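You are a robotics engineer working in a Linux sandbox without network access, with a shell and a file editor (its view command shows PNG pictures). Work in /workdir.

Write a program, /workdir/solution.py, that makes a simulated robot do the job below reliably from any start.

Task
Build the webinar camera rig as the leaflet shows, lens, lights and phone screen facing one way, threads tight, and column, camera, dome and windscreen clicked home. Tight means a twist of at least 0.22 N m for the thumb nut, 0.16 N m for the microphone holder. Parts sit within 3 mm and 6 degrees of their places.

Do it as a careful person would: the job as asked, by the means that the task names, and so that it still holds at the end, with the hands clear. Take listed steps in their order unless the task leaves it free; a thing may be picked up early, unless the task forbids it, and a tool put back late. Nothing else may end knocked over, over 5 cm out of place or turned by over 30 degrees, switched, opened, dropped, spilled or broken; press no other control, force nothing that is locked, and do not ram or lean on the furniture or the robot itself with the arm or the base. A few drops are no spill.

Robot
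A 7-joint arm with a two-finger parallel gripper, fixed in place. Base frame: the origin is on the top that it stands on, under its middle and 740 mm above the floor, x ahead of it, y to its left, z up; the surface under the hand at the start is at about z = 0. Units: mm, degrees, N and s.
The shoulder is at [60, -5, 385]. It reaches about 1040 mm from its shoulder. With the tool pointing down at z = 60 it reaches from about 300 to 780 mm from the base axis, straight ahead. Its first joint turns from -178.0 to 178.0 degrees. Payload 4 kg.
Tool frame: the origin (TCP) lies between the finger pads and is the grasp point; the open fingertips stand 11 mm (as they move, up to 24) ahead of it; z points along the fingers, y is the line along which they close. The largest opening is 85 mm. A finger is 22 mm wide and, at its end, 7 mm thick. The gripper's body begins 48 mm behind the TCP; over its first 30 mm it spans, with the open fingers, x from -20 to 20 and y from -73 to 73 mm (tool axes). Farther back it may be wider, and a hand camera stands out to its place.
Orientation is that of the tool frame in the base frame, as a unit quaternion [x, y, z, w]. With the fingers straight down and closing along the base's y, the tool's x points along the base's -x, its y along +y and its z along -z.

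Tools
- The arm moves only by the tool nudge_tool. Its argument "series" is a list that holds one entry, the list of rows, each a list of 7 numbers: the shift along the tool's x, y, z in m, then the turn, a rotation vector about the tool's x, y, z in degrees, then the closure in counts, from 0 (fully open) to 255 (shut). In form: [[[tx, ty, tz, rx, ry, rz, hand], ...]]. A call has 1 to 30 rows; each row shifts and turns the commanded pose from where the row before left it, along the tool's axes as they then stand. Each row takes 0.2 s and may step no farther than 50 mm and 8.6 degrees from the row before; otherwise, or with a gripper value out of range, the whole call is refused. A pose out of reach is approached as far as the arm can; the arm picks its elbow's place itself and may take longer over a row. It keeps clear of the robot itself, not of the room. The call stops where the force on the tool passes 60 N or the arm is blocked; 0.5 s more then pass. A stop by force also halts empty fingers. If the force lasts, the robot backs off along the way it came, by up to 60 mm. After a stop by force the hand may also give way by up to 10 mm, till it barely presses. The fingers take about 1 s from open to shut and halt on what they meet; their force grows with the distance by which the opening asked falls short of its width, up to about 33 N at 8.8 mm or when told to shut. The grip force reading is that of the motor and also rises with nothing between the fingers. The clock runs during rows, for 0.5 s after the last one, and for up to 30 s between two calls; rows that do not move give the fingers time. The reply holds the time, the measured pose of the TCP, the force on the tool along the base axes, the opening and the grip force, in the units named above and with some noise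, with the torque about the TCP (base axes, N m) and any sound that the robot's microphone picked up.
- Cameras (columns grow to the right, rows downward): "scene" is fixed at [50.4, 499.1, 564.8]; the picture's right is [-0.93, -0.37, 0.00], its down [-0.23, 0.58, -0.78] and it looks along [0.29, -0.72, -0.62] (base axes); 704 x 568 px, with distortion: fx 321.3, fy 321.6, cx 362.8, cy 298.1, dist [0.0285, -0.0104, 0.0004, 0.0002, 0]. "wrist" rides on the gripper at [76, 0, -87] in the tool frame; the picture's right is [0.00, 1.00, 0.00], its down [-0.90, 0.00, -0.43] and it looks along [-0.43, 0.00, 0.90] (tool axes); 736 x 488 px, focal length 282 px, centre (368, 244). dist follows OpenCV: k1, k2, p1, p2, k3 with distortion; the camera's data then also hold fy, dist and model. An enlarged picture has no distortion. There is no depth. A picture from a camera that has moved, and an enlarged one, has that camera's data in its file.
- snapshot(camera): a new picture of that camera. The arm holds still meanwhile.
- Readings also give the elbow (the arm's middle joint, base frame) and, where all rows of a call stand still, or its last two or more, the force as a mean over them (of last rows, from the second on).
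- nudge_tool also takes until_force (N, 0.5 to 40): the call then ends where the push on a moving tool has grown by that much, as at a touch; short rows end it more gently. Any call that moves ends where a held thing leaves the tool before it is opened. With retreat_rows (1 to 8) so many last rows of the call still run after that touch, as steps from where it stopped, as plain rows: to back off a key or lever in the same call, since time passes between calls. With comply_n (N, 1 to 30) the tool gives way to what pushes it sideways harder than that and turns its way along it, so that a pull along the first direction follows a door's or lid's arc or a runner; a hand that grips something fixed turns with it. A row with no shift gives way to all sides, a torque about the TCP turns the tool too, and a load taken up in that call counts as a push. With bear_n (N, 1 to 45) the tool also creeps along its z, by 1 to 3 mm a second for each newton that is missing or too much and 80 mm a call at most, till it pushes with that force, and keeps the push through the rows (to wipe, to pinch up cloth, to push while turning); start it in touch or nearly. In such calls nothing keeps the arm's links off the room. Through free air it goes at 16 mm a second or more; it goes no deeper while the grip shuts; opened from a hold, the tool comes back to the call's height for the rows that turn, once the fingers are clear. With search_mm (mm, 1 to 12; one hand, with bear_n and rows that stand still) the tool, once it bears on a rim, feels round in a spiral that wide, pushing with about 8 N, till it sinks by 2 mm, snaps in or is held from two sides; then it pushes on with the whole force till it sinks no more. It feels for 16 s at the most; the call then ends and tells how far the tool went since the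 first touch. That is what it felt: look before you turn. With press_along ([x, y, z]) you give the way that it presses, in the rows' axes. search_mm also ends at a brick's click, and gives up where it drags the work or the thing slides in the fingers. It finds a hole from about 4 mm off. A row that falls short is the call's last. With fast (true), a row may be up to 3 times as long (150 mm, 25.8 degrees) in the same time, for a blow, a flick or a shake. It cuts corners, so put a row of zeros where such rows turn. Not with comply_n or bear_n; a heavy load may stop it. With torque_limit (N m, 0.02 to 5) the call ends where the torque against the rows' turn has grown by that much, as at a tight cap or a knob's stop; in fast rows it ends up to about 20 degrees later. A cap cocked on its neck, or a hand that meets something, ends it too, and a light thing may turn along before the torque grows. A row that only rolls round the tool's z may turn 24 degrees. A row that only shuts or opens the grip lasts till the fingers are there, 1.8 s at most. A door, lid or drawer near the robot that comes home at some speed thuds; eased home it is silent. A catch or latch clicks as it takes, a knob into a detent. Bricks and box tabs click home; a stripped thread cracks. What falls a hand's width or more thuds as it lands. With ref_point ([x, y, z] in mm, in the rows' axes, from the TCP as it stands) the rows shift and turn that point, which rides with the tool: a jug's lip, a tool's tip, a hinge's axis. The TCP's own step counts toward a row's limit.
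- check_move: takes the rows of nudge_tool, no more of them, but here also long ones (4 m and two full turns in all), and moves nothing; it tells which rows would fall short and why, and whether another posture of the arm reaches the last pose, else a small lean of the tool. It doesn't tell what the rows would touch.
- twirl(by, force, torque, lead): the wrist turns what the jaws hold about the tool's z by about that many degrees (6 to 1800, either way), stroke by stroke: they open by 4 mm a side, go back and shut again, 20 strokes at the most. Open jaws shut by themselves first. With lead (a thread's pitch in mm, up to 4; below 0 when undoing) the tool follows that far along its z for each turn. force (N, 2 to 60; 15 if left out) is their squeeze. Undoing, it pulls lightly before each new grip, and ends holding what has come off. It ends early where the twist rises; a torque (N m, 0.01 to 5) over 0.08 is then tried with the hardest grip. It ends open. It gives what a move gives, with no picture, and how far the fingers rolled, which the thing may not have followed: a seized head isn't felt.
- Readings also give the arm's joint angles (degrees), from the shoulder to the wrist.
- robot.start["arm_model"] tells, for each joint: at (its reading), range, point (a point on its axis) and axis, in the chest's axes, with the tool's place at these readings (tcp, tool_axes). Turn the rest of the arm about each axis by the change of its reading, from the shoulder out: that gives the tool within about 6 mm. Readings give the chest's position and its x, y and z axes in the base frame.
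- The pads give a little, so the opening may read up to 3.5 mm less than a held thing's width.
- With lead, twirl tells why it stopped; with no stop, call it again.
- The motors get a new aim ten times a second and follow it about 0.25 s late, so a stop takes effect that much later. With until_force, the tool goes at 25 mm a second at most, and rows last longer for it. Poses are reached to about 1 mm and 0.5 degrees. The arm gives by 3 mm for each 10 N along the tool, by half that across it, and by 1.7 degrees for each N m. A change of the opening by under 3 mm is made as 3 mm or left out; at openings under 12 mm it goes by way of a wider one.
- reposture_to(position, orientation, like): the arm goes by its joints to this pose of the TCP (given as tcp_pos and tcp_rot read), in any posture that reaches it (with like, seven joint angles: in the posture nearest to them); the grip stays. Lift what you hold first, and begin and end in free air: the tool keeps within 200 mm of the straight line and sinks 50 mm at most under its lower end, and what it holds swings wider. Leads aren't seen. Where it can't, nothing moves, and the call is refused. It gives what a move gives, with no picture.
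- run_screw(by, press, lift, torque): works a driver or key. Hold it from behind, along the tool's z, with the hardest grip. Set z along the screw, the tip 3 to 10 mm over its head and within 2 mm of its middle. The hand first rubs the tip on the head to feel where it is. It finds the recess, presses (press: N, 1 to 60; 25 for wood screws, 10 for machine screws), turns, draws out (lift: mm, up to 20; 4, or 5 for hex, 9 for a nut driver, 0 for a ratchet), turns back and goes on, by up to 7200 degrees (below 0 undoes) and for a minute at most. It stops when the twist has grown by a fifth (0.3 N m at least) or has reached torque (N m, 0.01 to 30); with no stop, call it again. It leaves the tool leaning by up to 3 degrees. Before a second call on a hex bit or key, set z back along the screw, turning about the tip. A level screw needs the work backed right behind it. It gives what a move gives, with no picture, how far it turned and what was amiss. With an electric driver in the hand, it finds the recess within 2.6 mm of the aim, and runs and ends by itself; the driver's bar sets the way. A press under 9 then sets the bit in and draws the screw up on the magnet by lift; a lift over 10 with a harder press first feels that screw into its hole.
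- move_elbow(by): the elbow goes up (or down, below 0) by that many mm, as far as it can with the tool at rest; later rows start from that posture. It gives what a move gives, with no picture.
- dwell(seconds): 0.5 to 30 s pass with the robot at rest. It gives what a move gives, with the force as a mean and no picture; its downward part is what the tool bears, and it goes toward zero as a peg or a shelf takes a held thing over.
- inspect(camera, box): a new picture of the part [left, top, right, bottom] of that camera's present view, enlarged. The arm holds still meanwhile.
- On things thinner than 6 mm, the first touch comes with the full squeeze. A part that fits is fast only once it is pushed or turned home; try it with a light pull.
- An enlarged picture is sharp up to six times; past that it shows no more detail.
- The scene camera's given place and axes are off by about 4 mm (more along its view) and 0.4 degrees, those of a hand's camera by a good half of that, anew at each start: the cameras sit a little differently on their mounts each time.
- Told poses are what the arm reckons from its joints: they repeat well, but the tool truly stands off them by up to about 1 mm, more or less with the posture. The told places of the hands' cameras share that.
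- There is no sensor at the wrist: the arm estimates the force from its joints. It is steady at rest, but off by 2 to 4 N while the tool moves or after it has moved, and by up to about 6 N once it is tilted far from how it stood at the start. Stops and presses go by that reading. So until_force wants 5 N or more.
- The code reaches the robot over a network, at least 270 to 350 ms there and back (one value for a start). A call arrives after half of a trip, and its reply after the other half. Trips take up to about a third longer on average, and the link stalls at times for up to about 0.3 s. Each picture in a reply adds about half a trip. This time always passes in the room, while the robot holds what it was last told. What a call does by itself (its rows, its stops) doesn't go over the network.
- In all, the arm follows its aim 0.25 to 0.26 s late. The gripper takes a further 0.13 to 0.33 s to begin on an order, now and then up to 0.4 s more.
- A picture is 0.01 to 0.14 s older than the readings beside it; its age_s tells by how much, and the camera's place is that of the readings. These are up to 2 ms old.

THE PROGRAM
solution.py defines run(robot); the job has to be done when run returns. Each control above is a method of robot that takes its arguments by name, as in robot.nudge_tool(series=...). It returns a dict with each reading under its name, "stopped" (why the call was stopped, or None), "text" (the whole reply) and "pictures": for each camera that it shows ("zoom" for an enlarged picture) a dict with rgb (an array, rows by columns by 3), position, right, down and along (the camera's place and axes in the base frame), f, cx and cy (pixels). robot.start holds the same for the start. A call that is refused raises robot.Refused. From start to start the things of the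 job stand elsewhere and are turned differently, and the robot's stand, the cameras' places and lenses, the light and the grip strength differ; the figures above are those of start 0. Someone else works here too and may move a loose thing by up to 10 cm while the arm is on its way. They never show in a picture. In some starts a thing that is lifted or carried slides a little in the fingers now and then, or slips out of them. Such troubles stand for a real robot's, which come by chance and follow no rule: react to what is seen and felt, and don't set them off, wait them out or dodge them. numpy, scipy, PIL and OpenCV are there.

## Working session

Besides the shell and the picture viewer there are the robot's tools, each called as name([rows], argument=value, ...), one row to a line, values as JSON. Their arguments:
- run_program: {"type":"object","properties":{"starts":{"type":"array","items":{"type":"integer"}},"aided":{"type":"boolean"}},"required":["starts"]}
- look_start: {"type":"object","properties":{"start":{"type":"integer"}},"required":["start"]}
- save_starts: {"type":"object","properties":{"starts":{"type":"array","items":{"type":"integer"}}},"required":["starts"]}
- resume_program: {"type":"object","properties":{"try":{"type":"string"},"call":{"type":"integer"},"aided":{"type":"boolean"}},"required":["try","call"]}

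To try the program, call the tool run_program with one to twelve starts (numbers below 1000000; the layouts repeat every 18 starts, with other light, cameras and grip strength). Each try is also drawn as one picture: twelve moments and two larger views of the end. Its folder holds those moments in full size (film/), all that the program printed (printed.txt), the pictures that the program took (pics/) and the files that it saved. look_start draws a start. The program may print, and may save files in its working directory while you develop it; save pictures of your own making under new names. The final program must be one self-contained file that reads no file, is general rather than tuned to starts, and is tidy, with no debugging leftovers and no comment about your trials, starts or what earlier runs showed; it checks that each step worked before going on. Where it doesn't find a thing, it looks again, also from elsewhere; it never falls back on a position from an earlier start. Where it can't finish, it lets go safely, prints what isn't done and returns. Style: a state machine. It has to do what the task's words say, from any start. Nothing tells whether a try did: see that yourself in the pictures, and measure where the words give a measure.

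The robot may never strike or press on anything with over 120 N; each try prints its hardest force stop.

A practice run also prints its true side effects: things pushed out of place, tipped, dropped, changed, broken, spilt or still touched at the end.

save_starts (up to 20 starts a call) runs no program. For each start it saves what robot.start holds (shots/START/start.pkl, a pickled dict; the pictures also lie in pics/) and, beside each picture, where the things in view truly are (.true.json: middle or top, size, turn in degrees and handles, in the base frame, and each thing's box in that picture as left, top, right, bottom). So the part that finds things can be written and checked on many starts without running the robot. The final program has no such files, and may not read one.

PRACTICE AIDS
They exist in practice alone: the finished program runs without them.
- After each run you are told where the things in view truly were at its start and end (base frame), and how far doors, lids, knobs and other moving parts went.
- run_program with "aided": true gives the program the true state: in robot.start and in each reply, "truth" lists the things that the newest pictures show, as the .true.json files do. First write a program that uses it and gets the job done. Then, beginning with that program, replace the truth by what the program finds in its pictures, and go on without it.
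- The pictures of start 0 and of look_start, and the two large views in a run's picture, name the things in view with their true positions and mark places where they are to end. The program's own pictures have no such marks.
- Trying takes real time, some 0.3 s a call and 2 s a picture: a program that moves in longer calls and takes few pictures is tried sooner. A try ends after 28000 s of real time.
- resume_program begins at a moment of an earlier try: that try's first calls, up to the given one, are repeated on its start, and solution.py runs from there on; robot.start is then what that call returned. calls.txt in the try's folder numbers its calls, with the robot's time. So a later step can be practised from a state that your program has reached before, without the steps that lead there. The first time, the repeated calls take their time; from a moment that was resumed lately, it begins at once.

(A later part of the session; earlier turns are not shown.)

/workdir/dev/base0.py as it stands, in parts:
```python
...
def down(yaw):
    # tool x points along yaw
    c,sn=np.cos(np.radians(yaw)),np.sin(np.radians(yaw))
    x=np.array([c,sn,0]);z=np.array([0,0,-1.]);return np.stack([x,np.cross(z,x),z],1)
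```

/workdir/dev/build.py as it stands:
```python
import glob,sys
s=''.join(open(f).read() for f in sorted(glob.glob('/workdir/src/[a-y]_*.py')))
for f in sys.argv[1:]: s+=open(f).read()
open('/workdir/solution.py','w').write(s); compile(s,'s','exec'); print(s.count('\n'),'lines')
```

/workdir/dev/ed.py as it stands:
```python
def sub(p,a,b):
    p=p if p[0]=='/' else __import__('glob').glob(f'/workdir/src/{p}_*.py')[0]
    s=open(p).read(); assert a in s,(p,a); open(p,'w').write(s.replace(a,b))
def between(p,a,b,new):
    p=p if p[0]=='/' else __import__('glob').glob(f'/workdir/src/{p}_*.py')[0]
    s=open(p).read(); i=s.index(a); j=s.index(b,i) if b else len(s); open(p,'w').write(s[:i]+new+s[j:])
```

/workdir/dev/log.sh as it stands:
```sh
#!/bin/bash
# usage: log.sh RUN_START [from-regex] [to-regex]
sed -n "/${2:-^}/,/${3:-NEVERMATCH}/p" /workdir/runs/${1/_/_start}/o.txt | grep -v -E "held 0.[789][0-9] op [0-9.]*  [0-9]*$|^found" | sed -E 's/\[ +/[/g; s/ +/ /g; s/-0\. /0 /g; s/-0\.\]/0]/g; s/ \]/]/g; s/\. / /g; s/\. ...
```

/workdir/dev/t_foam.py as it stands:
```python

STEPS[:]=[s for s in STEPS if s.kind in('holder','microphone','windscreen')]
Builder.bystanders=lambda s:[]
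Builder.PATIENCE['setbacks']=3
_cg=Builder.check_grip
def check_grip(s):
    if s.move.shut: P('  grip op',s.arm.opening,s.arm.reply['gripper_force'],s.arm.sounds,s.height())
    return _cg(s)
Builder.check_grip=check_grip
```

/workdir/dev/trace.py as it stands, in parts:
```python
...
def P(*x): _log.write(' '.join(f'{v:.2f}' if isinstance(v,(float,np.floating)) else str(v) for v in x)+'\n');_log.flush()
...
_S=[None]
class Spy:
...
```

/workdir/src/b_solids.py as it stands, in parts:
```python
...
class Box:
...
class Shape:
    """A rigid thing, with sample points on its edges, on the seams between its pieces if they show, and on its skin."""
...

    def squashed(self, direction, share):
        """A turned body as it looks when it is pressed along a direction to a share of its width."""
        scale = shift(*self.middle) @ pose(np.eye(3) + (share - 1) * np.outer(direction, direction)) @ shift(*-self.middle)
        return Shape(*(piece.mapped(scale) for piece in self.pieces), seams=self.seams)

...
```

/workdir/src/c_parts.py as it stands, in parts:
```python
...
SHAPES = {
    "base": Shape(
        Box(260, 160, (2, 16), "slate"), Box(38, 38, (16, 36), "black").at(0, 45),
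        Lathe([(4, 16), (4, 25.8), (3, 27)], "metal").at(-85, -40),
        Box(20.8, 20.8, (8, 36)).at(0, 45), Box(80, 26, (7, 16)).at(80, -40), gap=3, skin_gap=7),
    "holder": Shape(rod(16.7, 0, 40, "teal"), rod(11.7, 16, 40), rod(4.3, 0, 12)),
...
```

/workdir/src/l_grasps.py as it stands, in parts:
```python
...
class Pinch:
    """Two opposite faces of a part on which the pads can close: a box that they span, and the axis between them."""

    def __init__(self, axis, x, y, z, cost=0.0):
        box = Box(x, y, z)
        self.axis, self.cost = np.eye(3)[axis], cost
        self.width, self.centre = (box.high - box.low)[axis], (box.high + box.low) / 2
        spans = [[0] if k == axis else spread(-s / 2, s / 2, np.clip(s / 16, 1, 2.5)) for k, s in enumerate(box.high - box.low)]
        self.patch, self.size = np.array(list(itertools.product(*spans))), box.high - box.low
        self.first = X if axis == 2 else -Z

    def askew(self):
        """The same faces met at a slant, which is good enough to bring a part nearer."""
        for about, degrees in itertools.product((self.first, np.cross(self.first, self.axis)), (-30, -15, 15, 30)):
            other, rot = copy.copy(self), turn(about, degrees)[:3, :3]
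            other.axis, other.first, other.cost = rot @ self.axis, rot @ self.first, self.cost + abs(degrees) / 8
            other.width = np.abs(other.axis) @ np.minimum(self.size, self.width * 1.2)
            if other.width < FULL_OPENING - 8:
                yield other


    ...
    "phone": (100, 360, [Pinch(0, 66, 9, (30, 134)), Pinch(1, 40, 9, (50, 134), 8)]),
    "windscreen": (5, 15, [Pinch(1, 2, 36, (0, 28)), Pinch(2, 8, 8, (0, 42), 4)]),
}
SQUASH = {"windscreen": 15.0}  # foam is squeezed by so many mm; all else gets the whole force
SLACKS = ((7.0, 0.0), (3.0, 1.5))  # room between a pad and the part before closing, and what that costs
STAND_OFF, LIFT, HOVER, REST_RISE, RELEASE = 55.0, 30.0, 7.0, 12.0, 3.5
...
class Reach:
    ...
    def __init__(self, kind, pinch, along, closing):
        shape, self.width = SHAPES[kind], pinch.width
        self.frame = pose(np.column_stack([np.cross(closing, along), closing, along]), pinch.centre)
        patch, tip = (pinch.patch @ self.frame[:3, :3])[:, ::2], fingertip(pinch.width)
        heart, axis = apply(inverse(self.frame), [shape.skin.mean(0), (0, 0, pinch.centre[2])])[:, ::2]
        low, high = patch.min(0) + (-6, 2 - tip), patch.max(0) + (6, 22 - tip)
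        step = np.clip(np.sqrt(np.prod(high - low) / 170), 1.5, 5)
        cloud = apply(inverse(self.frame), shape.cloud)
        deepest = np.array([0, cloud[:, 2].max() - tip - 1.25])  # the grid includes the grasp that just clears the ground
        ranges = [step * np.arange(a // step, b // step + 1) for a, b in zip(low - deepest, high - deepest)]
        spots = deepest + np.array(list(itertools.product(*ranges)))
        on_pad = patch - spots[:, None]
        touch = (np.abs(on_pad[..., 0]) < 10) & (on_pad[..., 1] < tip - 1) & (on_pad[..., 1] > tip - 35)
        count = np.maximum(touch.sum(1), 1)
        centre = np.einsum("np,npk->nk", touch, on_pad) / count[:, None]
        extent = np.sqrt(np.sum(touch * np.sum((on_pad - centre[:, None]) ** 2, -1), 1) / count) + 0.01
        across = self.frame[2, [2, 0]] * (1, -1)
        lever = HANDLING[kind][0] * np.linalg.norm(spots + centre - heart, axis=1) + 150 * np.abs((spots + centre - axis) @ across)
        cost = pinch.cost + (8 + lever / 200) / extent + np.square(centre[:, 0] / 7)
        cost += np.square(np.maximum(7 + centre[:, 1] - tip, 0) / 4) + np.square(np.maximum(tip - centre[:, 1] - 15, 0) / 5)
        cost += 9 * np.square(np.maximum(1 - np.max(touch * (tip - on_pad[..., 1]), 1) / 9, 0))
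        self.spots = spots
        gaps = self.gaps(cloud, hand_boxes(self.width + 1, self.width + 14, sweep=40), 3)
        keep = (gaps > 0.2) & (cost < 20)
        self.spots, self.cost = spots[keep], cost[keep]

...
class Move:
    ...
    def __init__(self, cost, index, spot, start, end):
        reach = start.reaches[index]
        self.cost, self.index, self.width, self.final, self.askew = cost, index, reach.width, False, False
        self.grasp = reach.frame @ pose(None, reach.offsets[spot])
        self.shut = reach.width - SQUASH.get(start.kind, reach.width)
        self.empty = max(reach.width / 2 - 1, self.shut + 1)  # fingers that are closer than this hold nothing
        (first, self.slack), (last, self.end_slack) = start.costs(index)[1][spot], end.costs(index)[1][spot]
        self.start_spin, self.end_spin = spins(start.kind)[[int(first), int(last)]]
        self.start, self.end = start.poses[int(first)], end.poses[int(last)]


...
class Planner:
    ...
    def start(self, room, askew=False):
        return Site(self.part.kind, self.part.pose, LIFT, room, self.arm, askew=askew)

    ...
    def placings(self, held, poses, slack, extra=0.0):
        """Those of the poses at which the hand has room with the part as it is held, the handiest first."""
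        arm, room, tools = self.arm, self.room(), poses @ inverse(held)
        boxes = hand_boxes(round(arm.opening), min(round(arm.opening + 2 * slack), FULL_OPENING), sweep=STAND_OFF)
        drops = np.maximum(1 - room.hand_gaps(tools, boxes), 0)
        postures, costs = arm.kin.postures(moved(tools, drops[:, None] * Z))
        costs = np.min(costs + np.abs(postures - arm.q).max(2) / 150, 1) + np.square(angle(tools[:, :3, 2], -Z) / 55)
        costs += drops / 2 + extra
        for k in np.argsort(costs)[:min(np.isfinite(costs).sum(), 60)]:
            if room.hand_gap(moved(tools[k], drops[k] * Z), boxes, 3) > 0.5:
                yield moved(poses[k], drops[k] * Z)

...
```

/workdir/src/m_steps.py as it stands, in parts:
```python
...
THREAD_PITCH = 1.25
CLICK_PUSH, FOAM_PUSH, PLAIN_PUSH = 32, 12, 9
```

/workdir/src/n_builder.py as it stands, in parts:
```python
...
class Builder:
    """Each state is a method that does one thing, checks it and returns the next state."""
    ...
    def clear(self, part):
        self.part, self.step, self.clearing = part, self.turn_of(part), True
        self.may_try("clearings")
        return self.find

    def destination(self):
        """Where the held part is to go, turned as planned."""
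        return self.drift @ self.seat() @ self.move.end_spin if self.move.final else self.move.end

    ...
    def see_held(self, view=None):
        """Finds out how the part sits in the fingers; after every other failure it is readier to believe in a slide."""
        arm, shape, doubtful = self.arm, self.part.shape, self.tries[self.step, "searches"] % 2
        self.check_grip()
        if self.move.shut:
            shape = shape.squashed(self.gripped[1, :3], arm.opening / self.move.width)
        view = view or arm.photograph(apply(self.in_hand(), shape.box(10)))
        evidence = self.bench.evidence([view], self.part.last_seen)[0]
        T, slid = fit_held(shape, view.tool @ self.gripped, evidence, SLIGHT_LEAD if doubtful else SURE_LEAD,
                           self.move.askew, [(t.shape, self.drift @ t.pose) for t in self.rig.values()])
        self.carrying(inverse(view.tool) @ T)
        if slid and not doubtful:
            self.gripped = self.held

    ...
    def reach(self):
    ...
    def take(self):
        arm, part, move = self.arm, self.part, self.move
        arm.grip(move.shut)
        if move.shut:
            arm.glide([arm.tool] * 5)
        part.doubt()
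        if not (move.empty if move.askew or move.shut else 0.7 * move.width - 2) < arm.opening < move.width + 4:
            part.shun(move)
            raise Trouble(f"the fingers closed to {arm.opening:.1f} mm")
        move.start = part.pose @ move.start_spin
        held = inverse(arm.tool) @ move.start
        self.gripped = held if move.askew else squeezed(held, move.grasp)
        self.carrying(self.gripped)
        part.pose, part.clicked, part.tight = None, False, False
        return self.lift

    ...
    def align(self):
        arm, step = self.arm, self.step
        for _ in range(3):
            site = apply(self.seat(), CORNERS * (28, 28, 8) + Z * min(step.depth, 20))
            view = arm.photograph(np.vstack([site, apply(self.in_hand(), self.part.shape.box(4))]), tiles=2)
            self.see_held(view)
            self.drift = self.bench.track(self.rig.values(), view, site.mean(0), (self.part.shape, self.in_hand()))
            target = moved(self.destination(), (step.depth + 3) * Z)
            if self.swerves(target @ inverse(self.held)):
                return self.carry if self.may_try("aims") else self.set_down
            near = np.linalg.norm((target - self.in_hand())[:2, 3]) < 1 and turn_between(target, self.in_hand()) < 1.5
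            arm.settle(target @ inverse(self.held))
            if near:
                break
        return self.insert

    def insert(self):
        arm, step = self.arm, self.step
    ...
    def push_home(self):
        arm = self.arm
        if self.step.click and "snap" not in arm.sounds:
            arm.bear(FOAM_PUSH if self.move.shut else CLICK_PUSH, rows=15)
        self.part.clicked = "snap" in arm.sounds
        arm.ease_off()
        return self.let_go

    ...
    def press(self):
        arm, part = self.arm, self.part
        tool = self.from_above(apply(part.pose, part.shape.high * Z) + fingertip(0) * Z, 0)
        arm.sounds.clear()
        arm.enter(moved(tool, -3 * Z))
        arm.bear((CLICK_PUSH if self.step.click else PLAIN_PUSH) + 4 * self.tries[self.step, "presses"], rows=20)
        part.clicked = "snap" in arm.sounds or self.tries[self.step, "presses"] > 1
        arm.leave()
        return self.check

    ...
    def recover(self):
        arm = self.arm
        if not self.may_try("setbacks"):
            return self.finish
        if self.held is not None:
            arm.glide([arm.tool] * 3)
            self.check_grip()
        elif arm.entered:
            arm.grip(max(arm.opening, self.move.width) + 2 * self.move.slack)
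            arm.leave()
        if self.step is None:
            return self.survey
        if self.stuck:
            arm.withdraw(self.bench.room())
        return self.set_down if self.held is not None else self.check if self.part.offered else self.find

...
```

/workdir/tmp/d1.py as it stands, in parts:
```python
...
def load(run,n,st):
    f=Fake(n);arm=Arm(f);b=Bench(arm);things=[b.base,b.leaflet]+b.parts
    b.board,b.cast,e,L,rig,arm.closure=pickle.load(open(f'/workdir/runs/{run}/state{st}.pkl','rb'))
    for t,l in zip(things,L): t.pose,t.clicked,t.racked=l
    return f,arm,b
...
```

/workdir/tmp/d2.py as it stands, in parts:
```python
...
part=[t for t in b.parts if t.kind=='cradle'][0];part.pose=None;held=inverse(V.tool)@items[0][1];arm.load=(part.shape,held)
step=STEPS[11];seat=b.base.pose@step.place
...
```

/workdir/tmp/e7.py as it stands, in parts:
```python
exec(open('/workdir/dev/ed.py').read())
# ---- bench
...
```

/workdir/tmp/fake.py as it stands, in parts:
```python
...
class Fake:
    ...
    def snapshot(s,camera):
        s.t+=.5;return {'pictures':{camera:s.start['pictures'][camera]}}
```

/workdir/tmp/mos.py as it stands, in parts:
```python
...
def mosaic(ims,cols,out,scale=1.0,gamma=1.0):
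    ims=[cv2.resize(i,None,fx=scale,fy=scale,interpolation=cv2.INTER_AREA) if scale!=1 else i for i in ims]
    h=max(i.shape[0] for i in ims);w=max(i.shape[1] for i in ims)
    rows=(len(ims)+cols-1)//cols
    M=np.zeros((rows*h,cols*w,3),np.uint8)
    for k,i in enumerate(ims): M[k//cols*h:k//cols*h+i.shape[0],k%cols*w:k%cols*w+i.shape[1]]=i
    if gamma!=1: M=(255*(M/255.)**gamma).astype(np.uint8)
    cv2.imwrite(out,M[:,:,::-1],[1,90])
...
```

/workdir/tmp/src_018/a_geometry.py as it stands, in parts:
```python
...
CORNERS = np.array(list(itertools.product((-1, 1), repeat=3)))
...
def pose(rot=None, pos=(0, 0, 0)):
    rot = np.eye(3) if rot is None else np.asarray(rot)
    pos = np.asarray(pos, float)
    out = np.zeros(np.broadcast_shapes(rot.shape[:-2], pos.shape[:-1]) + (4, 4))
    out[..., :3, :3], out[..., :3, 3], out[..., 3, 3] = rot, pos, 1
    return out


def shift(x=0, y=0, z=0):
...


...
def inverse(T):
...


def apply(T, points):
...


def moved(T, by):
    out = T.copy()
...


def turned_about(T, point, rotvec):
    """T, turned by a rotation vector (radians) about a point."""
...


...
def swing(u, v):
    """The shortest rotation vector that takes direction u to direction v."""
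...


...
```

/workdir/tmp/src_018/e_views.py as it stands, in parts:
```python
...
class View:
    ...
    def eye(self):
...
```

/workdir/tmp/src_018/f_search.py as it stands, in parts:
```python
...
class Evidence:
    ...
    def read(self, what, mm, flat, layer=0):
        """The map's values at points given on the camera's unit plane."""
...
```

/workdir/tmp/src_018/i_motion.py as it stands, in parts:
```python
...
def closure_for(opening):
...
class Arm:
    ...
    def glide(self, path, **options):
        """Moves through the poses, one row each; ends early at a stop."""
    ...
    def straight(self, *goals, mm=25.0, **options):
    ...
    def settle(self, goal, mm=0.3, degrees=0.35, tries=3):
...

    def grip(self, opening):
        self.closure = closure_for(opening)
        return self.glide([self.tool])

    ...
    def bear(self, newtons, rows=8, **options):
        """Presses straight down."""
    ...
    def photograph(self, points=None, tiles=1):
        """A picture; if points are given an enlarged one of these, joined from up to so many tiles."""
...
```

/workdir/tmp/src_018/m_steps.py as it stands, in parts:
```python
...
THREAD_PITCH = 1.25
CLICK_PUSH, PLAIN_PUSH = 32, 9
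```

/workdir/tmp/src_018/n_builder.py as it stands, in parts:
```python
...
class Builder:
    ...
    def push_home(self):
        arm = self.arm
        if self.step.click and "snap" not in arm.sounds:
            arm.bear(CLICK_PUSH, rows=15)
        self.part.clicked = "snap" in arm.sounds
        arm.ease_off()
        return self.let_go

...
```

```bash
cd /workdir; W=210 dev/log.sh 020_42 "== windscreen" | head -40; echo ------; W=210 dev/log.sh 020_45 "== windscreen" | head -30; echo ------; W=210 dev/log.sh 020_47 "== windscreen" | head -60; echo ------; W=210 dev/log.sh 020_44 "== windscreen" | head -36
```

```text
== windscreen call 117 base [0 0 0][0 0 0] t 310.00 cpu 63 real 639
 examine windscreen 0.74 [-367 91 29] tilt 0 [-0.7 0.1 1.1][0.2 0.6 13.8] [21 22]
 plan final 1.54 tilt 15>15 w 36.0 slack 7.0 at [-3.9 0 28.5] cpu 67
 confirm True 0.85 [0.5 -0.5 -0.8][0.3 -0.4 -0.8] 23
 grip op 22.80 7.70 set() -66.26
 grip op 22.80 7.30 set() 38.13
 aligned: seat moved [0.1 -0.1 0.1] off [0.6 -0.5 29.8][0.3 -0.2 0.4]
 #138 [7] t=348 h=24.7 F=[1.0 -0.4 -0.5] row 5: TOUCH 
 #140 [9 3.5] t=367 h=22.7 F=[-0.3 0.5 6.4] went: [1.2 0.0 -1.4]
 grip op 23.10 8.20 set() 22.71
 held 0.69 op 23.10 [-0.2 -0.1 -0.2][-0.5 -1.4 -0.1] 26
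 grip op 23.10 8.20 set() 22.84
 NOT IN [0.3 -0.4 27.4][-0.7 0.9 -0.1] 
 grip op 22.80 8.00 set() 27.44
 held 0.64 op 22.80 27
 grip op 22.80 7.60 set() 29.05
 held 0.62 op 22.80 28
 grip op 22.80 6.80 set() 28.64
 held 0.64 op 22.80 29
 aligned: seat moved [0 0 0] off [0.5 -0.1 29.6][-0.1 -0.1 0.2]
 #158 [7] t=386 h=23.3 F=[1.5 -0.8 -0.9] row 6: TOUCH 
 #160 [9 3.5] t=405 h=20.3 F=[1.0 0.8 5.7] went: [-1.6 -0.5 -0.5]
 grip op 22.80 6.90 set() 20.26
 held SLID 0.75 op 22.80 [2.7 -0.2 -4.4][0.7 -3 0.2] 30
 grip op 22.80 6.90 set() 25.24
 NOT IN [-1.5 -0.5 27.8][0.6 3 0.3] 
 grip op 22.80 7.30 set() 27.80
 held 0.55 op 22.80 [-2.7 0.2 4.5][0.5 0.5 0.2] 31
 grip op 22.80 6.90 set() 28.37
 held 0.53 op 22.80 [0.4 -0.1 0.3][-0.2 1.4 -0.1] 32
 grip op 22.80 7.10 set() 29.50
 held 0.60 op 22.80 33
 aligned: seat moved [0 0 0] off [-0.7 0.3 29.8][0.1 -0.2 0.2]
 #178 [7] t=424 h=20.0 F=[0.3 0.4 0.2] row 7: TOUCH 
 #180 [9 3.5] t=444 h=19.2 F=[2.0 -0.1 7.2] went: [-1.7 -1.0 -0.4]
 grip op 22.80 7.20 set() 19.22
 held SLID 0.73 op 22.80 [3 -0.2 -5.1][-0.5 -3 -0.1] 34
 grip op 22.80 7.20 set() 25.06
 NOT IN [-2 -1.3 27.7][-0.5 3.4 -0.1] 
 grip op 22.80 7.00 set() 27.71
------
== windscreen call 100 base [0 0 0][0 0 0] t 277.30 cpu 63 real 581
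 examine windscreen 0.88 [-352 -147 30] tilt 0 [0.1 -0.3 0.6][-0.4 -0.2 79.3] [17 18]
 plan final 2.50 tilt 30>30 w 36.0 slack 7.0 at [-8.2 0 33.4] cpu 67
 confirm True 0.72 [0 0 0][0.1 0.1 1.2] 19
 grip op 23.70 5.50 set() -65.20
 held 0.76 op 23.70 [0.7 0 0.4][0.1 0.7 0.1] 20
 grip op 23.70 5.60 set() 39.41
 held 0.59 op 23.70 [-0.4 0 -0.5][0.1 1.6 0] 21
 grip op 23.70 5.50 set() 28.20
 held 0.58 op 23.70 22
 aligned: seat moved [0 0 0] off [-0.5 -0.2 29.6][-0.2 0.2 0.1]
 #126 [7] t=324 h=25.8 F=[2.4 -1.1 3.7] row 5: TOUCH 
 #128 [9 3.5] t=343 h=15.4 F=[0.2 -0.7 10.2] went: [-1.6 3.0 -10.3]
 grip op 24.10 6.30 set() 15.40
 held 0.54 op 24.10 [-0.1 0 0.2][0.1 -3.5 0] 23
 grip op 24.10 6.30 set() 15.20
 NOT IN [-1.8 2.2 27.1][-1.1 -3 -0.1] 
 grip op 23.70 5.40 set() 27.11
 held SLID 0.57 op 23.70 [0.7 0.3 -6.3][-2.9 -10.9 -1.7] 24
 aligned: seat moved [0 0 0] off [4.7 2.1 33.6][-0.6 -14.4 0]
 grip op 23.70 5.70 set() 39.36
 held SLID 0.55 op 23.70 [0 -0.1 -0.3][1.2 -1.6 0.9] 25
 grip op 23.70 5.70 set() 29.08
 held 0.49 op 23.70 [-0.7 -0.2 6.6][1.6 12.3 1] 26
 aligned: seat moved [0 0 0] off [-7.9 3.3 24.3][4.5 11.6 0]
 grip op 23.70 5.50 set() 39.41
 held 0.53 op 23.70 27
 aligned: seat moved [0 0 0] off [-0.1 -0.6 28.8][0 -0.1 0]
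 #145 [7] t=363 h=14.6 F=[2.3 0.0 3.2] row 9: TOUCH 
 #147 [9 3.5] t=380 h=1.1 F=[2.3 -0.1 2.0] row 8: SANK went: [-3.7 -2.1 -13.1]
------
== windscreen call 100 base [0 0 0][0 0 0] t 285.20 cpu 63 real 580
 examine windscreen 0.81 [-446 -90 18] tilt 89 [-0.2 0.3 0.4][2.1 0 -0.3] [17 18]
 plan rest 3.10 tilt 46>45 w 36.0 slack 7.0 at [11.3 0 6.5] [-186.5 42.2 26.5] cpu 75
!! windscreen: no clear way to the part
 plan rest 3.10 tilt 46>45 w 36.0 slack 7.0 at [-11.3 0 6.5] [-186.5 42.2 26.5] cpu 88
 confirm True 0.85 [0 0.2 -0.6][0.4 -0.3 0] 19
 #116 [14] t=345 h=19.7 F=[0.4 0.0 -0.6] row 6: the held thing left the tool 
!! windscreen: the part has left the fingers
 grip op 20.40 0.10 set() 19.67
!! windscreen: the part has slipped out
 look_for windscreen 0.80 [-456 -89 18] tilt 87
 examine windscreen 0.76 [-456 -88 18] tilt 88 [-0.2 -0.6 0.2][6.5 0.4 0.3] [20 21]
 plan rest 3.26 tilt 34>30 w 36.0 slack 7.0 at [-17.1 0 13.3] [72 -115 26.4] cpu 104
 confirm True 0.72 [0 0 0][-0.6 -0.1 -0.1] 22
 grip op 22.80 7.10 set() 19.83
 held 0.67 op 22.80 [-0.7 -0.2 -0.4][0.6 -0.8 -1] 23
 grip op 22.80 7.00 set() 17.50
 held 0.67 op 22.80 24
 grip op 23.20 6.30 set() -0.53
 examine windscreen 0.78 [70 -136 25] tilt 89 [2.6 0.2 -1.3][-0.6 173.4 2.6] [25 26]
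 plan final 3.41 tilt 15>75 w 36.0 slack 7.0 at [-15.5 0 15.6] cpu 109
 confirm True 0.88 [0 0 0.1][-0.2 1.1 -0.1] 27
 grip op 22.40 7.00 set() -46.76
 held 0.48 op 22.40 28
 grip op 22.40 5.90 set() 38.71
 held 0.54 op 22.40 29
 aligned: seat moved [0.2 0.1 0] off [-0.1 -0.3 28.7][-0.1 0 -0.1]
 #172 [7] t=457 h=24.6 F=[-2.1 -1.1 0.0] row 5: TOUCH 
 #174 [9 3.5] t=477 h=22.9 F=[-0.8 -1.2 6.8] went: [-1.5 -0.5 -1.5]
 grip op 22.40 5.90 set() 22.87
 held SLID 0.58 op 22.40 [3.2 0.3 -1.3][0.1 -3.9 0.6] 30
 grip op 22.40 5.90 set() 26.34
 NOT IN [-0.6 -2.2 28.2][-3.3 -2.6 0.2] 
 grip op 22.40 5.70 set() 28.19
 held 0.61 op 22.40 31
 grip op 22.40 5.80 set() 28.87
 held 0.60 op 22.40 32
 aligned: seat moved [1.2 0 0] off [0.5 -0.3 29][-0.1 -0.3 -0.3]
 #187 [7] t=490 h=26.1 F=[-1.6 -1.5 0.0] row 5: TOUCH 
 #189 [9 3.5] t=509 h=24.8 F=[-3.2 -0.2 7.3] went: [-1.1 1.1 -0.8]
 grip op 22.40 6.40 set() 24.73
 held SLID 0.61 op 22.40 [2.1 0.3 -0.8][0.1 -3.9 0.4] 33
 grip op 22.40 6.40 set() 27.04
 NOT IN [0.7 0.1 28.9][-3.1 -2.6 -0.3] 
 grip op 22.40 5.70 set() 28.88
 held SLID 0.63 op 22.40 34
 grip op 22.40 6.10 set() 28.35
 held 0.64 op 22.40 35
 aligned: seat moved [1.5 0.1 0] off [-0.7 0.5 29.1][0.1 0 0]
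 #202 [7] t=522 h=26.4 F=[-2.0 -0.3 -1.3] row 4: TOUCH 
 #204 [9 3.5] t=542 h=20.2 F=[-2.8 -0.6 4.9] went: [-0.1 1.1 -2.4]
 grip op 22.40 5.90 set() 20.14
 held SLID 0.63 op 22.40 [4.4 -0.9 6.9][0.2 -20.5 -0.6] 36
 grip op 22.40 5.90 set() 24.96
 NOT IN [-1.1 2 28][-14.4 -14.8 -0.2] 
 grip op 22.40 6.10 set() 28.03
 held 0.67 op 22.40 37
 aligned: seat moved [1.2 -0.2 -0.2] off [-1.1 2 28.2][-14.7 -14.7 -0.2]
!! windscreen: no clear way with the part
!! Not done: windscreen
------
== windscreen call 103 base [0 0 0][0 0 0] t 264.10 cpu 61 real 564
 examine windscreen 0.63 [-382 -178 24] tilt 18 [-2.5 3.8 0.6][4.9 4.7 -18.4] [18 19]
 plan final 1.73 tilt 12>15 w 36.0 slack 7.0 at [-4.5 0 30.8] cpu 66
 confirm True 0.68 [-1.2 2.6 2.4][3.9 2.5 -1] 20
 grip op 23.20 6.90 set() -66.63
 grip op 23.20 7.20 set() 39.00
 grip op 23.20 7.40 set() 28.76
 aligned: seat moved [-0.4 0 0] off [-0.1 -0.5 29.3][0.1 -0.3 0.1]
 #129 [7] t=308 h=24.3 F=[1.0 -0.6 1.5] row 4: TOUCH 
 #131 [9 3.5] t=328 h=23.5 F=[0.1 0.2 8.7] went: [1.3 1.1 -0.9]
 grip op 23.20 6.90 set() 23.50
 held 0.70 op 23.20 [-0.1 0.2 -0.1][0.6 -2 0.2] 24
 grip op 23.20 6.90 set() 23.56
 NOT IN [1 0.6 29.2][-2 -0.5 -0.4] 
 grip op 23.20 6.90 set() 29.24
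 grip op 23.20 6.80 set() 29.01
 aligned: seat moved [-0.5 0 0] off [-0.9 -0.3 29][0 0 0]
 #144 [7] t=340 h=23.9 F=[0.5 -0.3 0.2] row 5: TOUCH 
 #146 [9 3.5] t=359 h=22.5 F=[0.4 -0.4 6.0] went: [1.0 0.3 -0.4]
 grip op 23.20 6.50 set() 22.58
 held SLID 0.83 op 23.20 [1.8 0 -2.7][0 -2.1 0] 27
 grip op 23.20 6.50 set() 25.77
 NOT IN [0 -0.4 28.9][-1.7 -0.7 -0.1] 
 grip op 23.20 6.20 set() 28.95
 held 0.62 op 23.20 [-1.9 0 2.7][-0.1 0.1 0] 28
 grip op 23.20 6.30 set() 28.72
 held 0.61 op 23.20 29
 aligned: seat moved [-0.5 -0.1 0] off [-0.9 0.6 29][0 0.5 -0.2]
 #159 [7] t=371 h=22.2 F=[-0.2 -0.1 0.5] row 6: TOUCH 
 #161 [9 3.5] t=391 h=21.4 F=[0.5 0.0 9.0] went: [-0.4 1.4 -0.5]
 grip op 23.20 7.20 set() 21.40
 held SLID 0.65 op 23.20 [1.8 -0.1 -2.7][-0.1 -3 -0.1] 30
 grip op 23.20 7.20 set() 24.60
 NOT IN [-0.1 1.5 29.5][-2.6 -1.9 0] 
 grip op 23.20 6.20 set() 29.48
 held 0.66 op 23.20 31
```

```bash
cd /workdir; sed -n 128,142p runs/020_start42/calls.txt | cut -c1-150; cat > dev/t_foam2.py <<'EOF'

def run(robot):
    st0=pickle.load(open('/workdir/shots/0/start.pkl','rb'));robot.start.setdefault('pictures',{}).setdefault('wrist',st0['pictures']['wrist']);robot.start.setdefault('arm_model',st0['arm_model'])
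    s=Builder(Spy(robot));_S[0]=s;a=s.arm;a.closure=closure_for(21);T0=a.tool.copy()
    def rep(tag,pic=False):
        t=''
        if pic:
            v=a.photograph(apply(a.tool,CORNERS*(30,30,30)+(0,0,20)));_n[1]+=1;cv2.imwrite(f'p{_n[1]}.jpg',v.rgb[:,:,::-1])
            r=robot.snapshot(camera='wrist');t=[(x) for x in r.get('truth',[]) if 'foam' in str(x) or 'pencil' in str(x)]
            t=[{k:x[k] for k in x if k in('middle','size')} for x in t]
        P(tag,'h',29.8+a.tool[2,3]-T0[2,3],'op',a.opening,a.reply['gripper_force'],a.force,a.sounds,t)
    rep('start',1)
    a.straight(moved(T0,-3.5*Z),mm=2);rep('touch',1)
    for o in (26,30,34.5):
        a.grip(o);rep('opened');a.glide([a.tool]*5);rep('waited',1)
    for k in range(1,7):
        a.straight(moved(T0,-(3.5+4*k)*Z),mm=1.5);rep('down',k%2==0)
    a.grip(44);rep('open',1)
    a.straight(moved(a.tool,50*Z));rep('left',1)
    a.grip(0)
    foam=T0@shift(z=7.5)
    tool=turned_about(a.tool,a.tool[:3,3],swing(a.tool[:3,2],-Z));tool[:2,3]=(475,340);a.straight(tool);a.settle(tool)
    a.straight(moved(tool,-60*Z),mm=2.5,until_force=6);rep('on top',1)
    for f in (8,14,20,30):
        a.bear(f,rows=12);rep(f'bear {f}',1)
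    a.straight(moved(a.tool,50*Z));a.grip(60);rep('end',1)
EOF
python3 dev/build.py dev/trace.py dev/t_foam2.py
```

```text
128 332.6 s nudge_tool
129 334.5 s nudge_tool
130 336.8 s nudge_tool
131 337.2 s inspect
132 341.1 s nudge_tool
133 341.5 s inspect
134 342.1 s inspect
135 343.6 s nudge_tool
136 344.7 s nudge_tool
137 345.8 s nudge_tool
138 347.7 s nudge_tool
139 350.2 s nudge_tool
140 367.3 s nudge_tool
141 367.7 s inspect
142 369.6 s nudge_tool
2874 lines
```

resume_program(try="020_start42", call=137, aided=true)

```text
start 42: the program ran to its end; ended at 414 s after 59 calls; force stops 0; side effects: none; picture: runs/021_start42/film.png
truly, at the start (base frame, mm): crossbar middle [390.0, 457.0, 29.0], turned 180.0 degrees; thick washer middle [580.0, 460.0, 19.0], turned 180.0 degrees; video light middle [219.0, 386.0, 29.0], turned -105.0 degrees; diffuser middle [180.0, 465.0, 41.0], turned 180.0 degrees; video light middle [107.0, 394.0, 27.0], turned 96.0 degrees; diffuser middle [70.0, 465.0, 41.0], turned 180.0 degrees; pencil microphone middle [523.0, 139.0, 25.0], turned 125.0 degrees; phone cradle middle [-32.0, 362.0, 23.0], turned 12.0 degrees; pink phone middle [70.0, 260.0, 75.0], turned 180.0 degrees; square column middle [666.0, 500.0, 21.0], turned 102.0 degrees; thumb nut middle [811.0, 439.0, 10.0], turned -55.0 degrees; small camera middle [658.0, 206.0, 36.0], turned 121.0 degrees; signal dome middle [578.0, 324.0, 17.0], turned -119.0 degrees; microphone holder middle [700.0, 333.0, 28.0], turned -32.0 degrees; foam windscreen middle [757.0, 254.0, 29.0], turned 38.0 degrees; rig leaflet middle [455.0, 8.0, 133.0], turned -174.0 degrees
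truly, at the end (base frame, mm): crossbar middle [391.0, 457.0, 29.0], turned 180.0 degrees; thick washer middle [580.0, 460.0, 19.0], turned 180.0 degrees; video light middle [220.0, 384.0, 30.0], turned -104.0 degrees; diffuser middle [180.0, 465.0, 41.0], turned 180.0 degrees; video light middle [109.0, 394.0, 27.0], turned 97.0 degrees; diffuser middle [70.0, 465.0, 41.0], turned 180.0 degrees; pencil microphone middle [476.0, 340.0, 84.0], turned 153.0 degrees; phone cradle middle [-33.0, 362.0, 23.0], turned 12.0 degrees; pink phone middle [70.0, 260.0, 75.0], turned 180.0 degrees; square column middle [666.0, 501.0, 21.0], turned 103.0 degrees; thumb nut middle [811.0, 439.0, 10.0], turned -55.0 degrees; small camera middle [658.0, 206.0, 36.0], turned 121.0 degrees; signal dome middle [578.0, 324.0, 17.0], turned -119.0 degrees; microphone holder middle [475.0, 340.0, 44.0], turned 119.0 degrees; foam windscreen middle [476.0, 340.0, 123.0], turned 9.0 degrees; rig base middle [390.0, 300.0, 26.0], turned 180.0 degrees
```

```bash
cd /workdir; cut -c1-230 runs/021_start42/o.txt; python3 - <<'EOF'
import cv2,glob,sys
sys.path.insert(0,'tmp');from mos import mosaic
ims=[cv2.resize(cv2.imread(f'runs/021_start42/p{k}.jpg')[:,:,::-1],(440,292)) for k in range(1,len(glob.glob('runs/021_start42/p*.jpg'))+1)]
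mosaic(ims,4,'tmp/a.jpg')
EOF
```

```text
start h 29.80 op 22.80 7.40 [ 0.2 -0.5 -1.5] set() [{'size': [22.0, 22.0, 88.0]}, {'size': [36.0, 36.0, 41.0]}]
touch h 25.50 op 22.80 7.20 [ 1.3  0.8 -0.1] set() [{'size': [22.0, 22.0, 88.0]}, {'size': [36.0, 36.0, 41.0]}]
opened h 25.50 op 26.40 5.80 [1.3 0.8 0.1] set() 
   #5 nudge_[] t=352 z=158.4 F=[1.3, 1.0, -0.3] row 3: the held thing left the tool 
waited h 25.80 op 30.80 12.00 [ 1.3  1.  -0.3] set() [{'size': [22.0, 22.0, 88.0]}, {'size': [36.0, 36.0, 41.0]}]
opened h 25.90 op 30.80 1.20 [ 0.4 -0.1 -1.1] set() 
waited h 25.90 op 30.80 1.80 [ 0.4 -0.2 -1.3] set() [{'size': [22.0, 22.0, 88.0]}, {'size': [36.0, 36.0, 41.0]}]
opened h 25.70 op 34.90 0.60 [ 0.3  0.  -2.3] set() 
waited h 25.80 op 34.90 1.00 [ 0.3  0.  -2.2] set() [{'size': [22.0, 22.0, 88.0]}, {'size': [36.0, 36.0, 41.0]}]
down h 22.50 op 35.20 1.60 [-0.5  1.  -0.1] set() 
down h 18.80 op 34.90 0.30 [ 0.4 -0.6  1. ] set() [{'size': [22.0, 22.0, 88.0]}, {'size': [36.0, 36.0, 41.0]}]
down h 13.90 op 34.90 0.90 [ 0.5 -1.3  0.4] set() 
down h 9.70 op 34.90 0.50 [ 0.2 -1.  -0.6] set() [{'size': [22.0, 22.0, 88.0]}, {'size': [36.0, 36.0, 41.0]}]
down h 6.80 op 34.90 0.70 [0.7 0.4 1. ] set() 
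down h 1.60 op 34.90 0.30 [ 1.   1.  -0.6] set() [{'size': [22.0, 22.0, 88.0]}, {'size': [36.0, 36.0, 41.0]}]
open h 2.00 op 44.40 0.10 [0.9 0.8 0.2] set() [{'size': [22.0, 22.0, 88.0]}, {'size': [36.0, 36.0, 41.0]}]
left h 52.20 op 44.40 0.00 [ 0.4  0.  -1.4] set() [{'size': [22.0, 22.0, 88.0]}, {'size': [36.0, 36.0, 41.0]}]
   #31 nudge_[6] t=390 z=167.8 F=[1.3, -1.1, 0.5] row 10: TOUCH heard: snap
on top h 35.20 op 0.00 22.70 [ 1.3 -1.1  0.5] {'snap'} [{'size': [22.0, 22.0, 88.0]}, {'size': [36.0, 36.0, 41.0]}]
   #33 nudge_[8] t=395 z=167.3 F=[-0.1, -0.8, 8.1]  
bear 8 h 34.70 op 0.00 18.10 [-0.1 -0.8  8.1] {'snap'} [{'size': [22.0, 22.0, 88.0]}, {'size': [36.0, 36.0, 41.0]}]
   #35 nudge_[14] t=399 z=167.2 F=[-2.1, -1.8, 13.9]  
bear 14 h 34.60 op 0.00 18.30 [-2.1 -1.8 13.9] {'snap'} [{'size': [22.0, 22.0, 88.0]}, {'size': [36.0, 36.0, 41.0]}]
   #37 nudge_[20] t=404 z=167.1 F=[-1.9, -2.1, 19.5]  
bear 20 h 34.50 op 0.00 18.20 [-1.9 -2.1 19.5] {'snap'} [{'size': [22.0, 22.0, 88.0]}, {'size': [36.0, 36.0, 41.0]}]
   #39 nudge_[30] t=408 z=167.0 F=[-5.0, -3.8, 31.3]  
bear 30 h 34.40 op 0.00 22.80 [-5.  -3.8 31.3] {'snap'} [{'size': [22.0, 22.0, 88.0]}, {'size': [36.0, 36.0, 41.0]}]
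end h 65.00 op 60.40 0.10 [ 0.1 -1.1 -2.3] {'snap'} [{'size': [22.0, 22.0, 88.0]}, {'size': [36.0, 36.0, 41.0]}]
```

View /workdir/tmp/a.jpg

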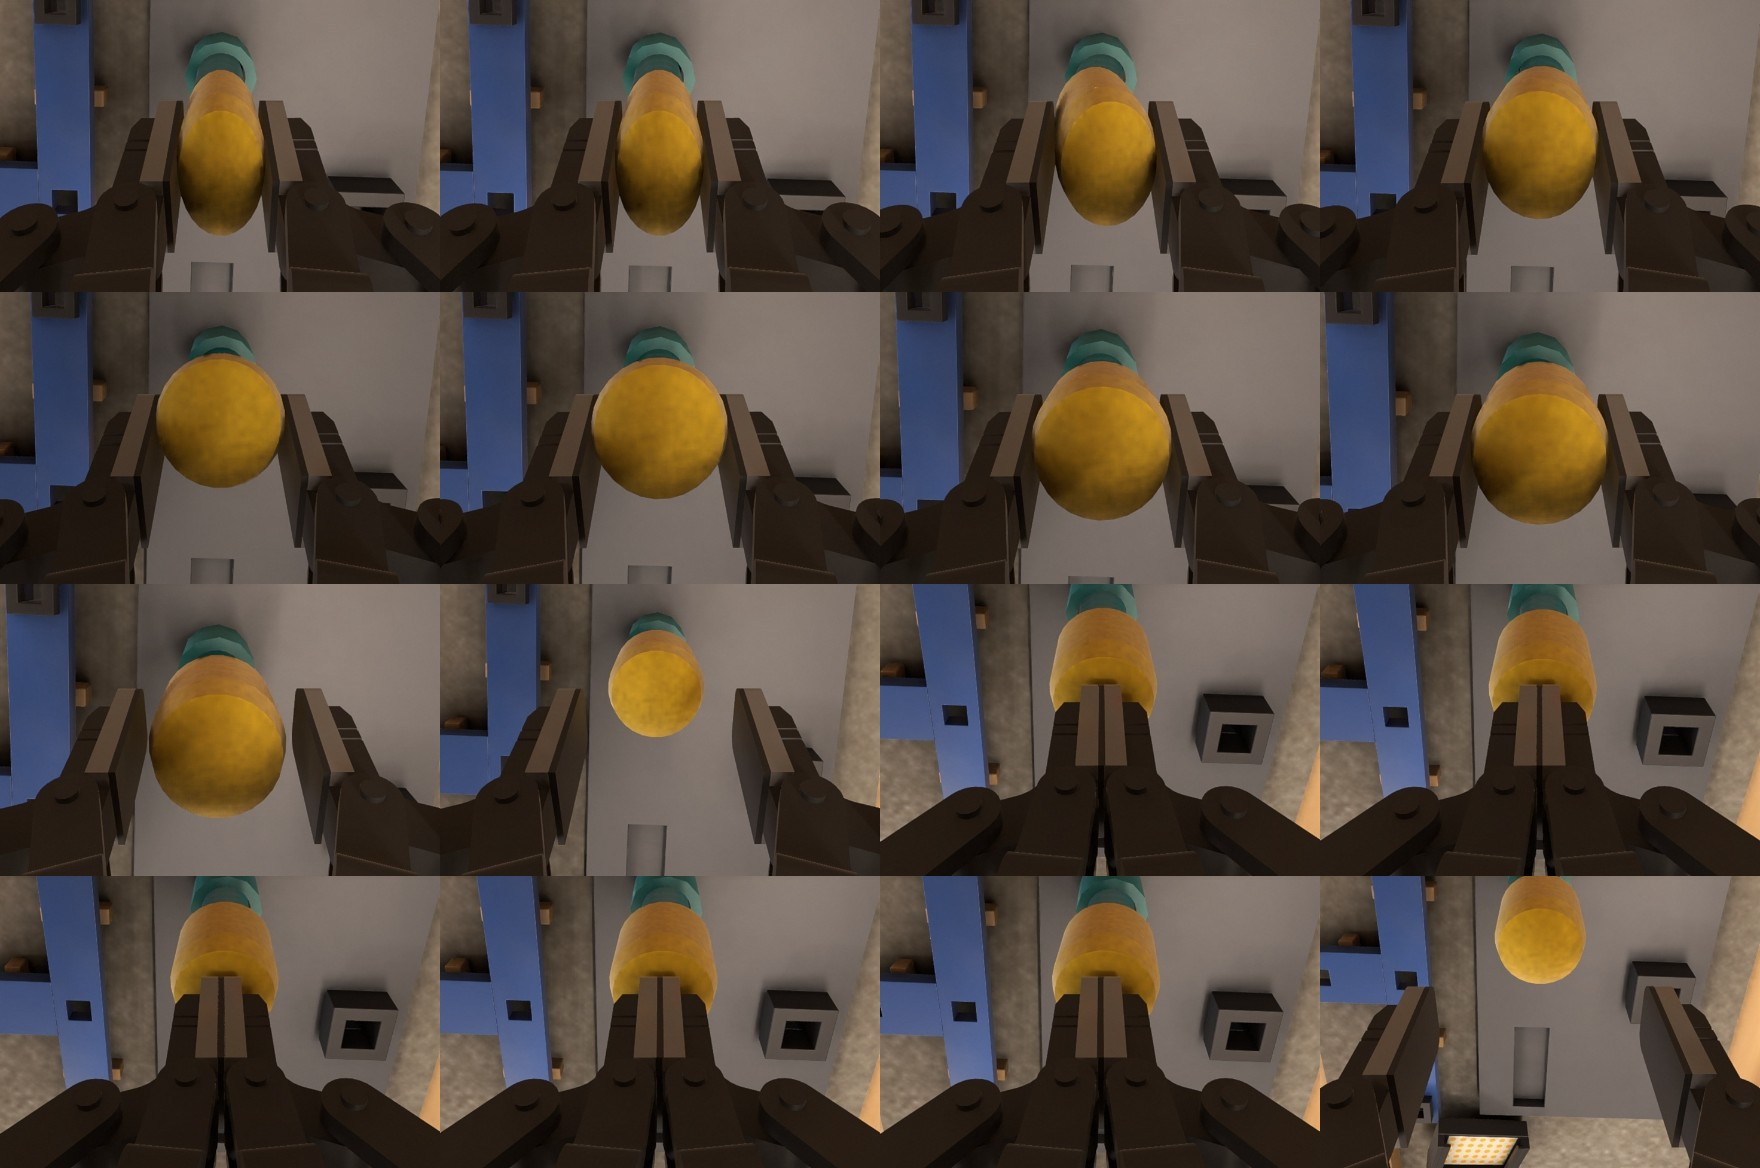

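```bash
cd /workdir; cat > /tmp/e1.py <<'EOF'
exec(open('/workdir/dev/ed.py').read())
between('b','    def squashed(','        return Shape(*(piece.mapped','''    def squashed(self, direction, width):
        """A turned body as it looks when it is pressed to some width along a direction."""
        share = width / np.ptp(self.edge @ direction)
        scale = shift(*self.middle) @ pose(np.eye(3) + (share - 1) * np.outer(direction, direction)) @ shift(*-self.middle)
''')
sub('n','arm.opening / self.move.width)','arm.opening)')
sub('l','''SQUASH = {"windscreen": 15.0}  # foam is squeezed by so many mm; all else gets the whole force
''','')
sub('l','''    """Two opposite faces of a part on which the pads can close: a box that they span, and the axis between them."""

    def __init__(self, axis, x, y, z, cost=0.0):
        box = Box(x, y, z)
        self.axis, self.cost = np.eye(3)[axis], cost
''','''    """Two opposite faces of a part on which the pads can close: a box that they span, and the axis between them.

    On foam the fingers are shut only as far as `shut`.
    """

    def __init__(self, axis, x, y, z, cost=0.0, shut=0):
        box = Box(x, y, z)
        self.axis, self.cost, self.shut = np.eye(3)[axis], cost, shut
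''')
sub('l','[Pinch(1, 2, 36, (0, 28)), Pinch(2, 8, 8, (0, 42), 4)]','[Pinch(1, 2, 36, (0, 28), shut=21), Pinch(2, 8, 8, (0, 42), 6, shut=27)]')
sub('l','shape, self.width = SHAPES[kind], pinch.width','shape, self.width, self.shut = SHAPES[kind], pinch.width, pinch.shut')
sub('l','''        self.shut = reach.width - SQUASH.get(start.kind, reach.width)
        self.empty = max(reach.width / 2 - 1, self.shut + 1)  # fingers that are closer than this hold nothing
''','''        self.shut = reach.shut
        self.empty = reach.shut + 0.8 if reach.shut else reach.width / 2 - 1  # fingers that are closer hold nothing
''')
sub('n','arm.bear(FOAM_PUSH if self.move.shut else CLICK_PUSH, rows=15)','arm.bear(CLICK_PUSH, rows=15)')
sub('m','CLICK_PUSH, FOAM_PUSH, PLAIN_PUSH = 32, 12, 9','CLICK_PUSH, PLAIN_PUSH = 32, 9')
sub('n','''            arm.glide([arm.tool] * 5)
''','''            arm.pause()
''')
sub('n','''            arm.glide([arm.tool] * 3)
''','''            arm.pause()
''')
sub('i','''    def grip(self, opening):''','''    def pause(self):
        self.glide([self.tool] * 5)

    def grip(self, opening):''')
sub('n','''                break
        return self.insert
''','''                break
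        return self.slip_on if self.move.shut else self.insert

    def slip_on(self):
        """Lets foam spring back right over its seat, so that its hole is round again, and strokes it down."""
        arm, tool = self.arm, self.destination() @ inverse(self.held)
        arm.straight(moved(tool, (self.step.depth - 0.5) * Z), mm=2)
        self.check_grip()
        arm.load = None
        arm.sounds.clear()
        for opening in np.linspace(arm.opening, self.move.width - 1, 4)[1:]:
            arm.grip(opening)
            arm.pause()
        arm.straight(moved(tool, self.step.rest * Z), mm=2, until_force=10)
        self.part.clicked = "snap" in arm.sounds
        return self.let_go
''')
sub('n','''        arm.bear((CLICK_PUSH if self.step.click else PLAIN_PUSH) + 4 * self.tries[self.step, "presses"], rows=20)
''','''        if "snap" not in arm.sounds:
            arm.bear((CLICK_PUSH if self.step.click else PLAIN_PUSH) + 4 * self.tries[self.step, "presses"], rows=20)
''')
EOF
python3 /tmp/e1.py; python3 dev/build.py dev/trace.py dev/t_foam.py; cat tmp/p3.py; cat tmp/fake.py; cat tmp/d2.py
```

```text
2878 lines
exec(open('/workdir/tmp/fake.py').read())
for n in eval(sys.argv[1]):
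    name=sys.argv[2]
    f=Fake(n);B=Builder(f);b=B.bench;b.board,b.leaflet.pose,P=pickle.load(open(f'data/st{n}.pkl','rb'));b.base.pose=b.board@BASE_ON_BOARD
    for t,(k,T) in zip(b.parts,P): t.pose=T;t.racked=k in RACKED
    for s in STEPS:
        B.step=s;B.part=[t for t in B.loose() if t.kind==s.kind][0]
        if s.name==name: break
        B.part.pose=B.seat();B.rig[s.name]=B.part
    pl=B.planner(B.part,B.step);room=pl.room();a,e=pl.start(room),pl.seat(room);rows=[]
    print(n,'part',B.part.middle.round(),'seat',B.seat()[:3,3].round(),'front',(-b.board[:3,1]).round(2))
    for i,r in enumerate(a.reaches):
        if a.least[i]+e.least[i]<30:
            c=np.array([r.cost,a.costs(i)[0],e.costs(i)[0]]);k=c.sum(0).argmin()
            rows.append((c[:,k].sum(),c[:,k].round(1),r.frame[:3,2].round(2),r.frame[:3,0].round(2),(r.frame@pose(None,r.offsets[k]))[:3,3].round(),a.least[i].round(1),e.least[i].round(1)))
    for r in sorted(rows,key=lambda r:r[0])[:4]: print('  ',*r[1:])
# dry run of motion planning with a kinematic stand-in
exec(open('/workdir/dev/lib.py').read())
class Fake:
    class Refused(Exception):pass
    def __init__(s,n):
        s.start=pickle.load(open(f'/workdir/shots/{n}/start.pkl','rb'));s.start['truth']=json.load(open(f'/workdir/shots/{n}/pics/000_scene.true.json'))['things']
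        s.K=Kinematics(s.start);s.q=np.array(s.start['joint angles']);s.t=0;s.o=85;s.rep=0
    def rep_(s):
        T=s.K.forward(s.q)[0];return {'tcp_pos':T[:3,3],'tcp_rot':Rotation.from_matrix(T[:3,:3]).as_quat(),'joint angles':s.q.round(),'opening':s.o,'ft_force':[0,0,0],'stopped':None,'time_s':round(s.t,1),'text':''}
    def nudge_tool(s,series,**k):
        T=s.K.forward(s.q)[0];P=[]
        for r in series[0]:
            assert np.linalg.norm(r[:3])<=.05 and np.linalg.norm(r[3:6])<=8.6
            T=T@pose(Rotation.from_rotvec(r[3:6],degrees=True).as_matrix(),np.array(r[:3])*1000);P.append(T)
        s.q=s.K.follow(s.q,P)[-1];s.t+=.2*len(P)+.8;s.o=85*(1-r[6]/255);return s.rep_()
    def reposture_to(s,position,orientation,like):
        s.t+=np.abs(s.q-like).max()/20+.8;s.q=np.array(like);s.rep+=1;return s.rep_()
    def inspect(s,camera,box):
        p=dict(s.start['pictures']['wrist']);z=736/(box[2]-box[0]);e=s.K.forward(s.q)[0]@EYE;p.update(f=282*z,cx=(368-box[0])*z,cy=(244-box[1])*z,position=e[:3,3],right=e[:3,0],down=e[:3,1],along=e[:3,2]);s.t+=.5
        return {'pictures':{'zoom':p}}
    def snapshot(s,camera):
        s.t+=.5;return {'pictures':{camera:s.start['pictures'][camera]}}
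__name__='x';exec(open('/workdir/tmp/d1.py').read())
f,arm,b=load('017_start40',4,580)
V,items=load_v('017_40',int(sys.argv[1]))
Q,c=arm.kin.postures(V.tool[None]);f.q=Q[0][c[0].argmin()];f.o=V.opening;arm.note(f.rep_())
part=[t for t in b.parts if t.kind=='cradle'][0];part.pose=None;held=inverse(V.tool)@items[0][1];arm.load=(part.shape,held)
step=STEPS[11];seat=b.base.pose@step.place
pl=Planner(arm,b,part,step,seat,[]);room=b.room()
print(arm.q,V.opening)
poses=moved(seat,3*Z)@spins('cradle')
print([ (room.hand_gap(T@inverse(held),hand_boxes(78,85,sweep=55),20)) for T in poses])
for T in pl.placings(held,poses,3.5):
    T=moved(T,-3*Z);tool=T@inverse(held);goal=moved(tool,(step.depth+HOVER+6)*Z)
    ends=arm.ends(goal,[tool,tool@BACK]);print('ends',ends,[arm.gaps(room,goal[None],[e]) for e in ends],arm.gaps(room,arm.tool[None],[arm.q]))
    old=arm.width
    def ic(room,tools,post):
        r=old(room,tools,post);print(r,tools[:,2,3].max().round(),arm.gaps(room,tools,post).round().astype(int));return r
    arm.width=ic
    print(arm.travel(goal,room,[tool,tool@BACK]));break
```

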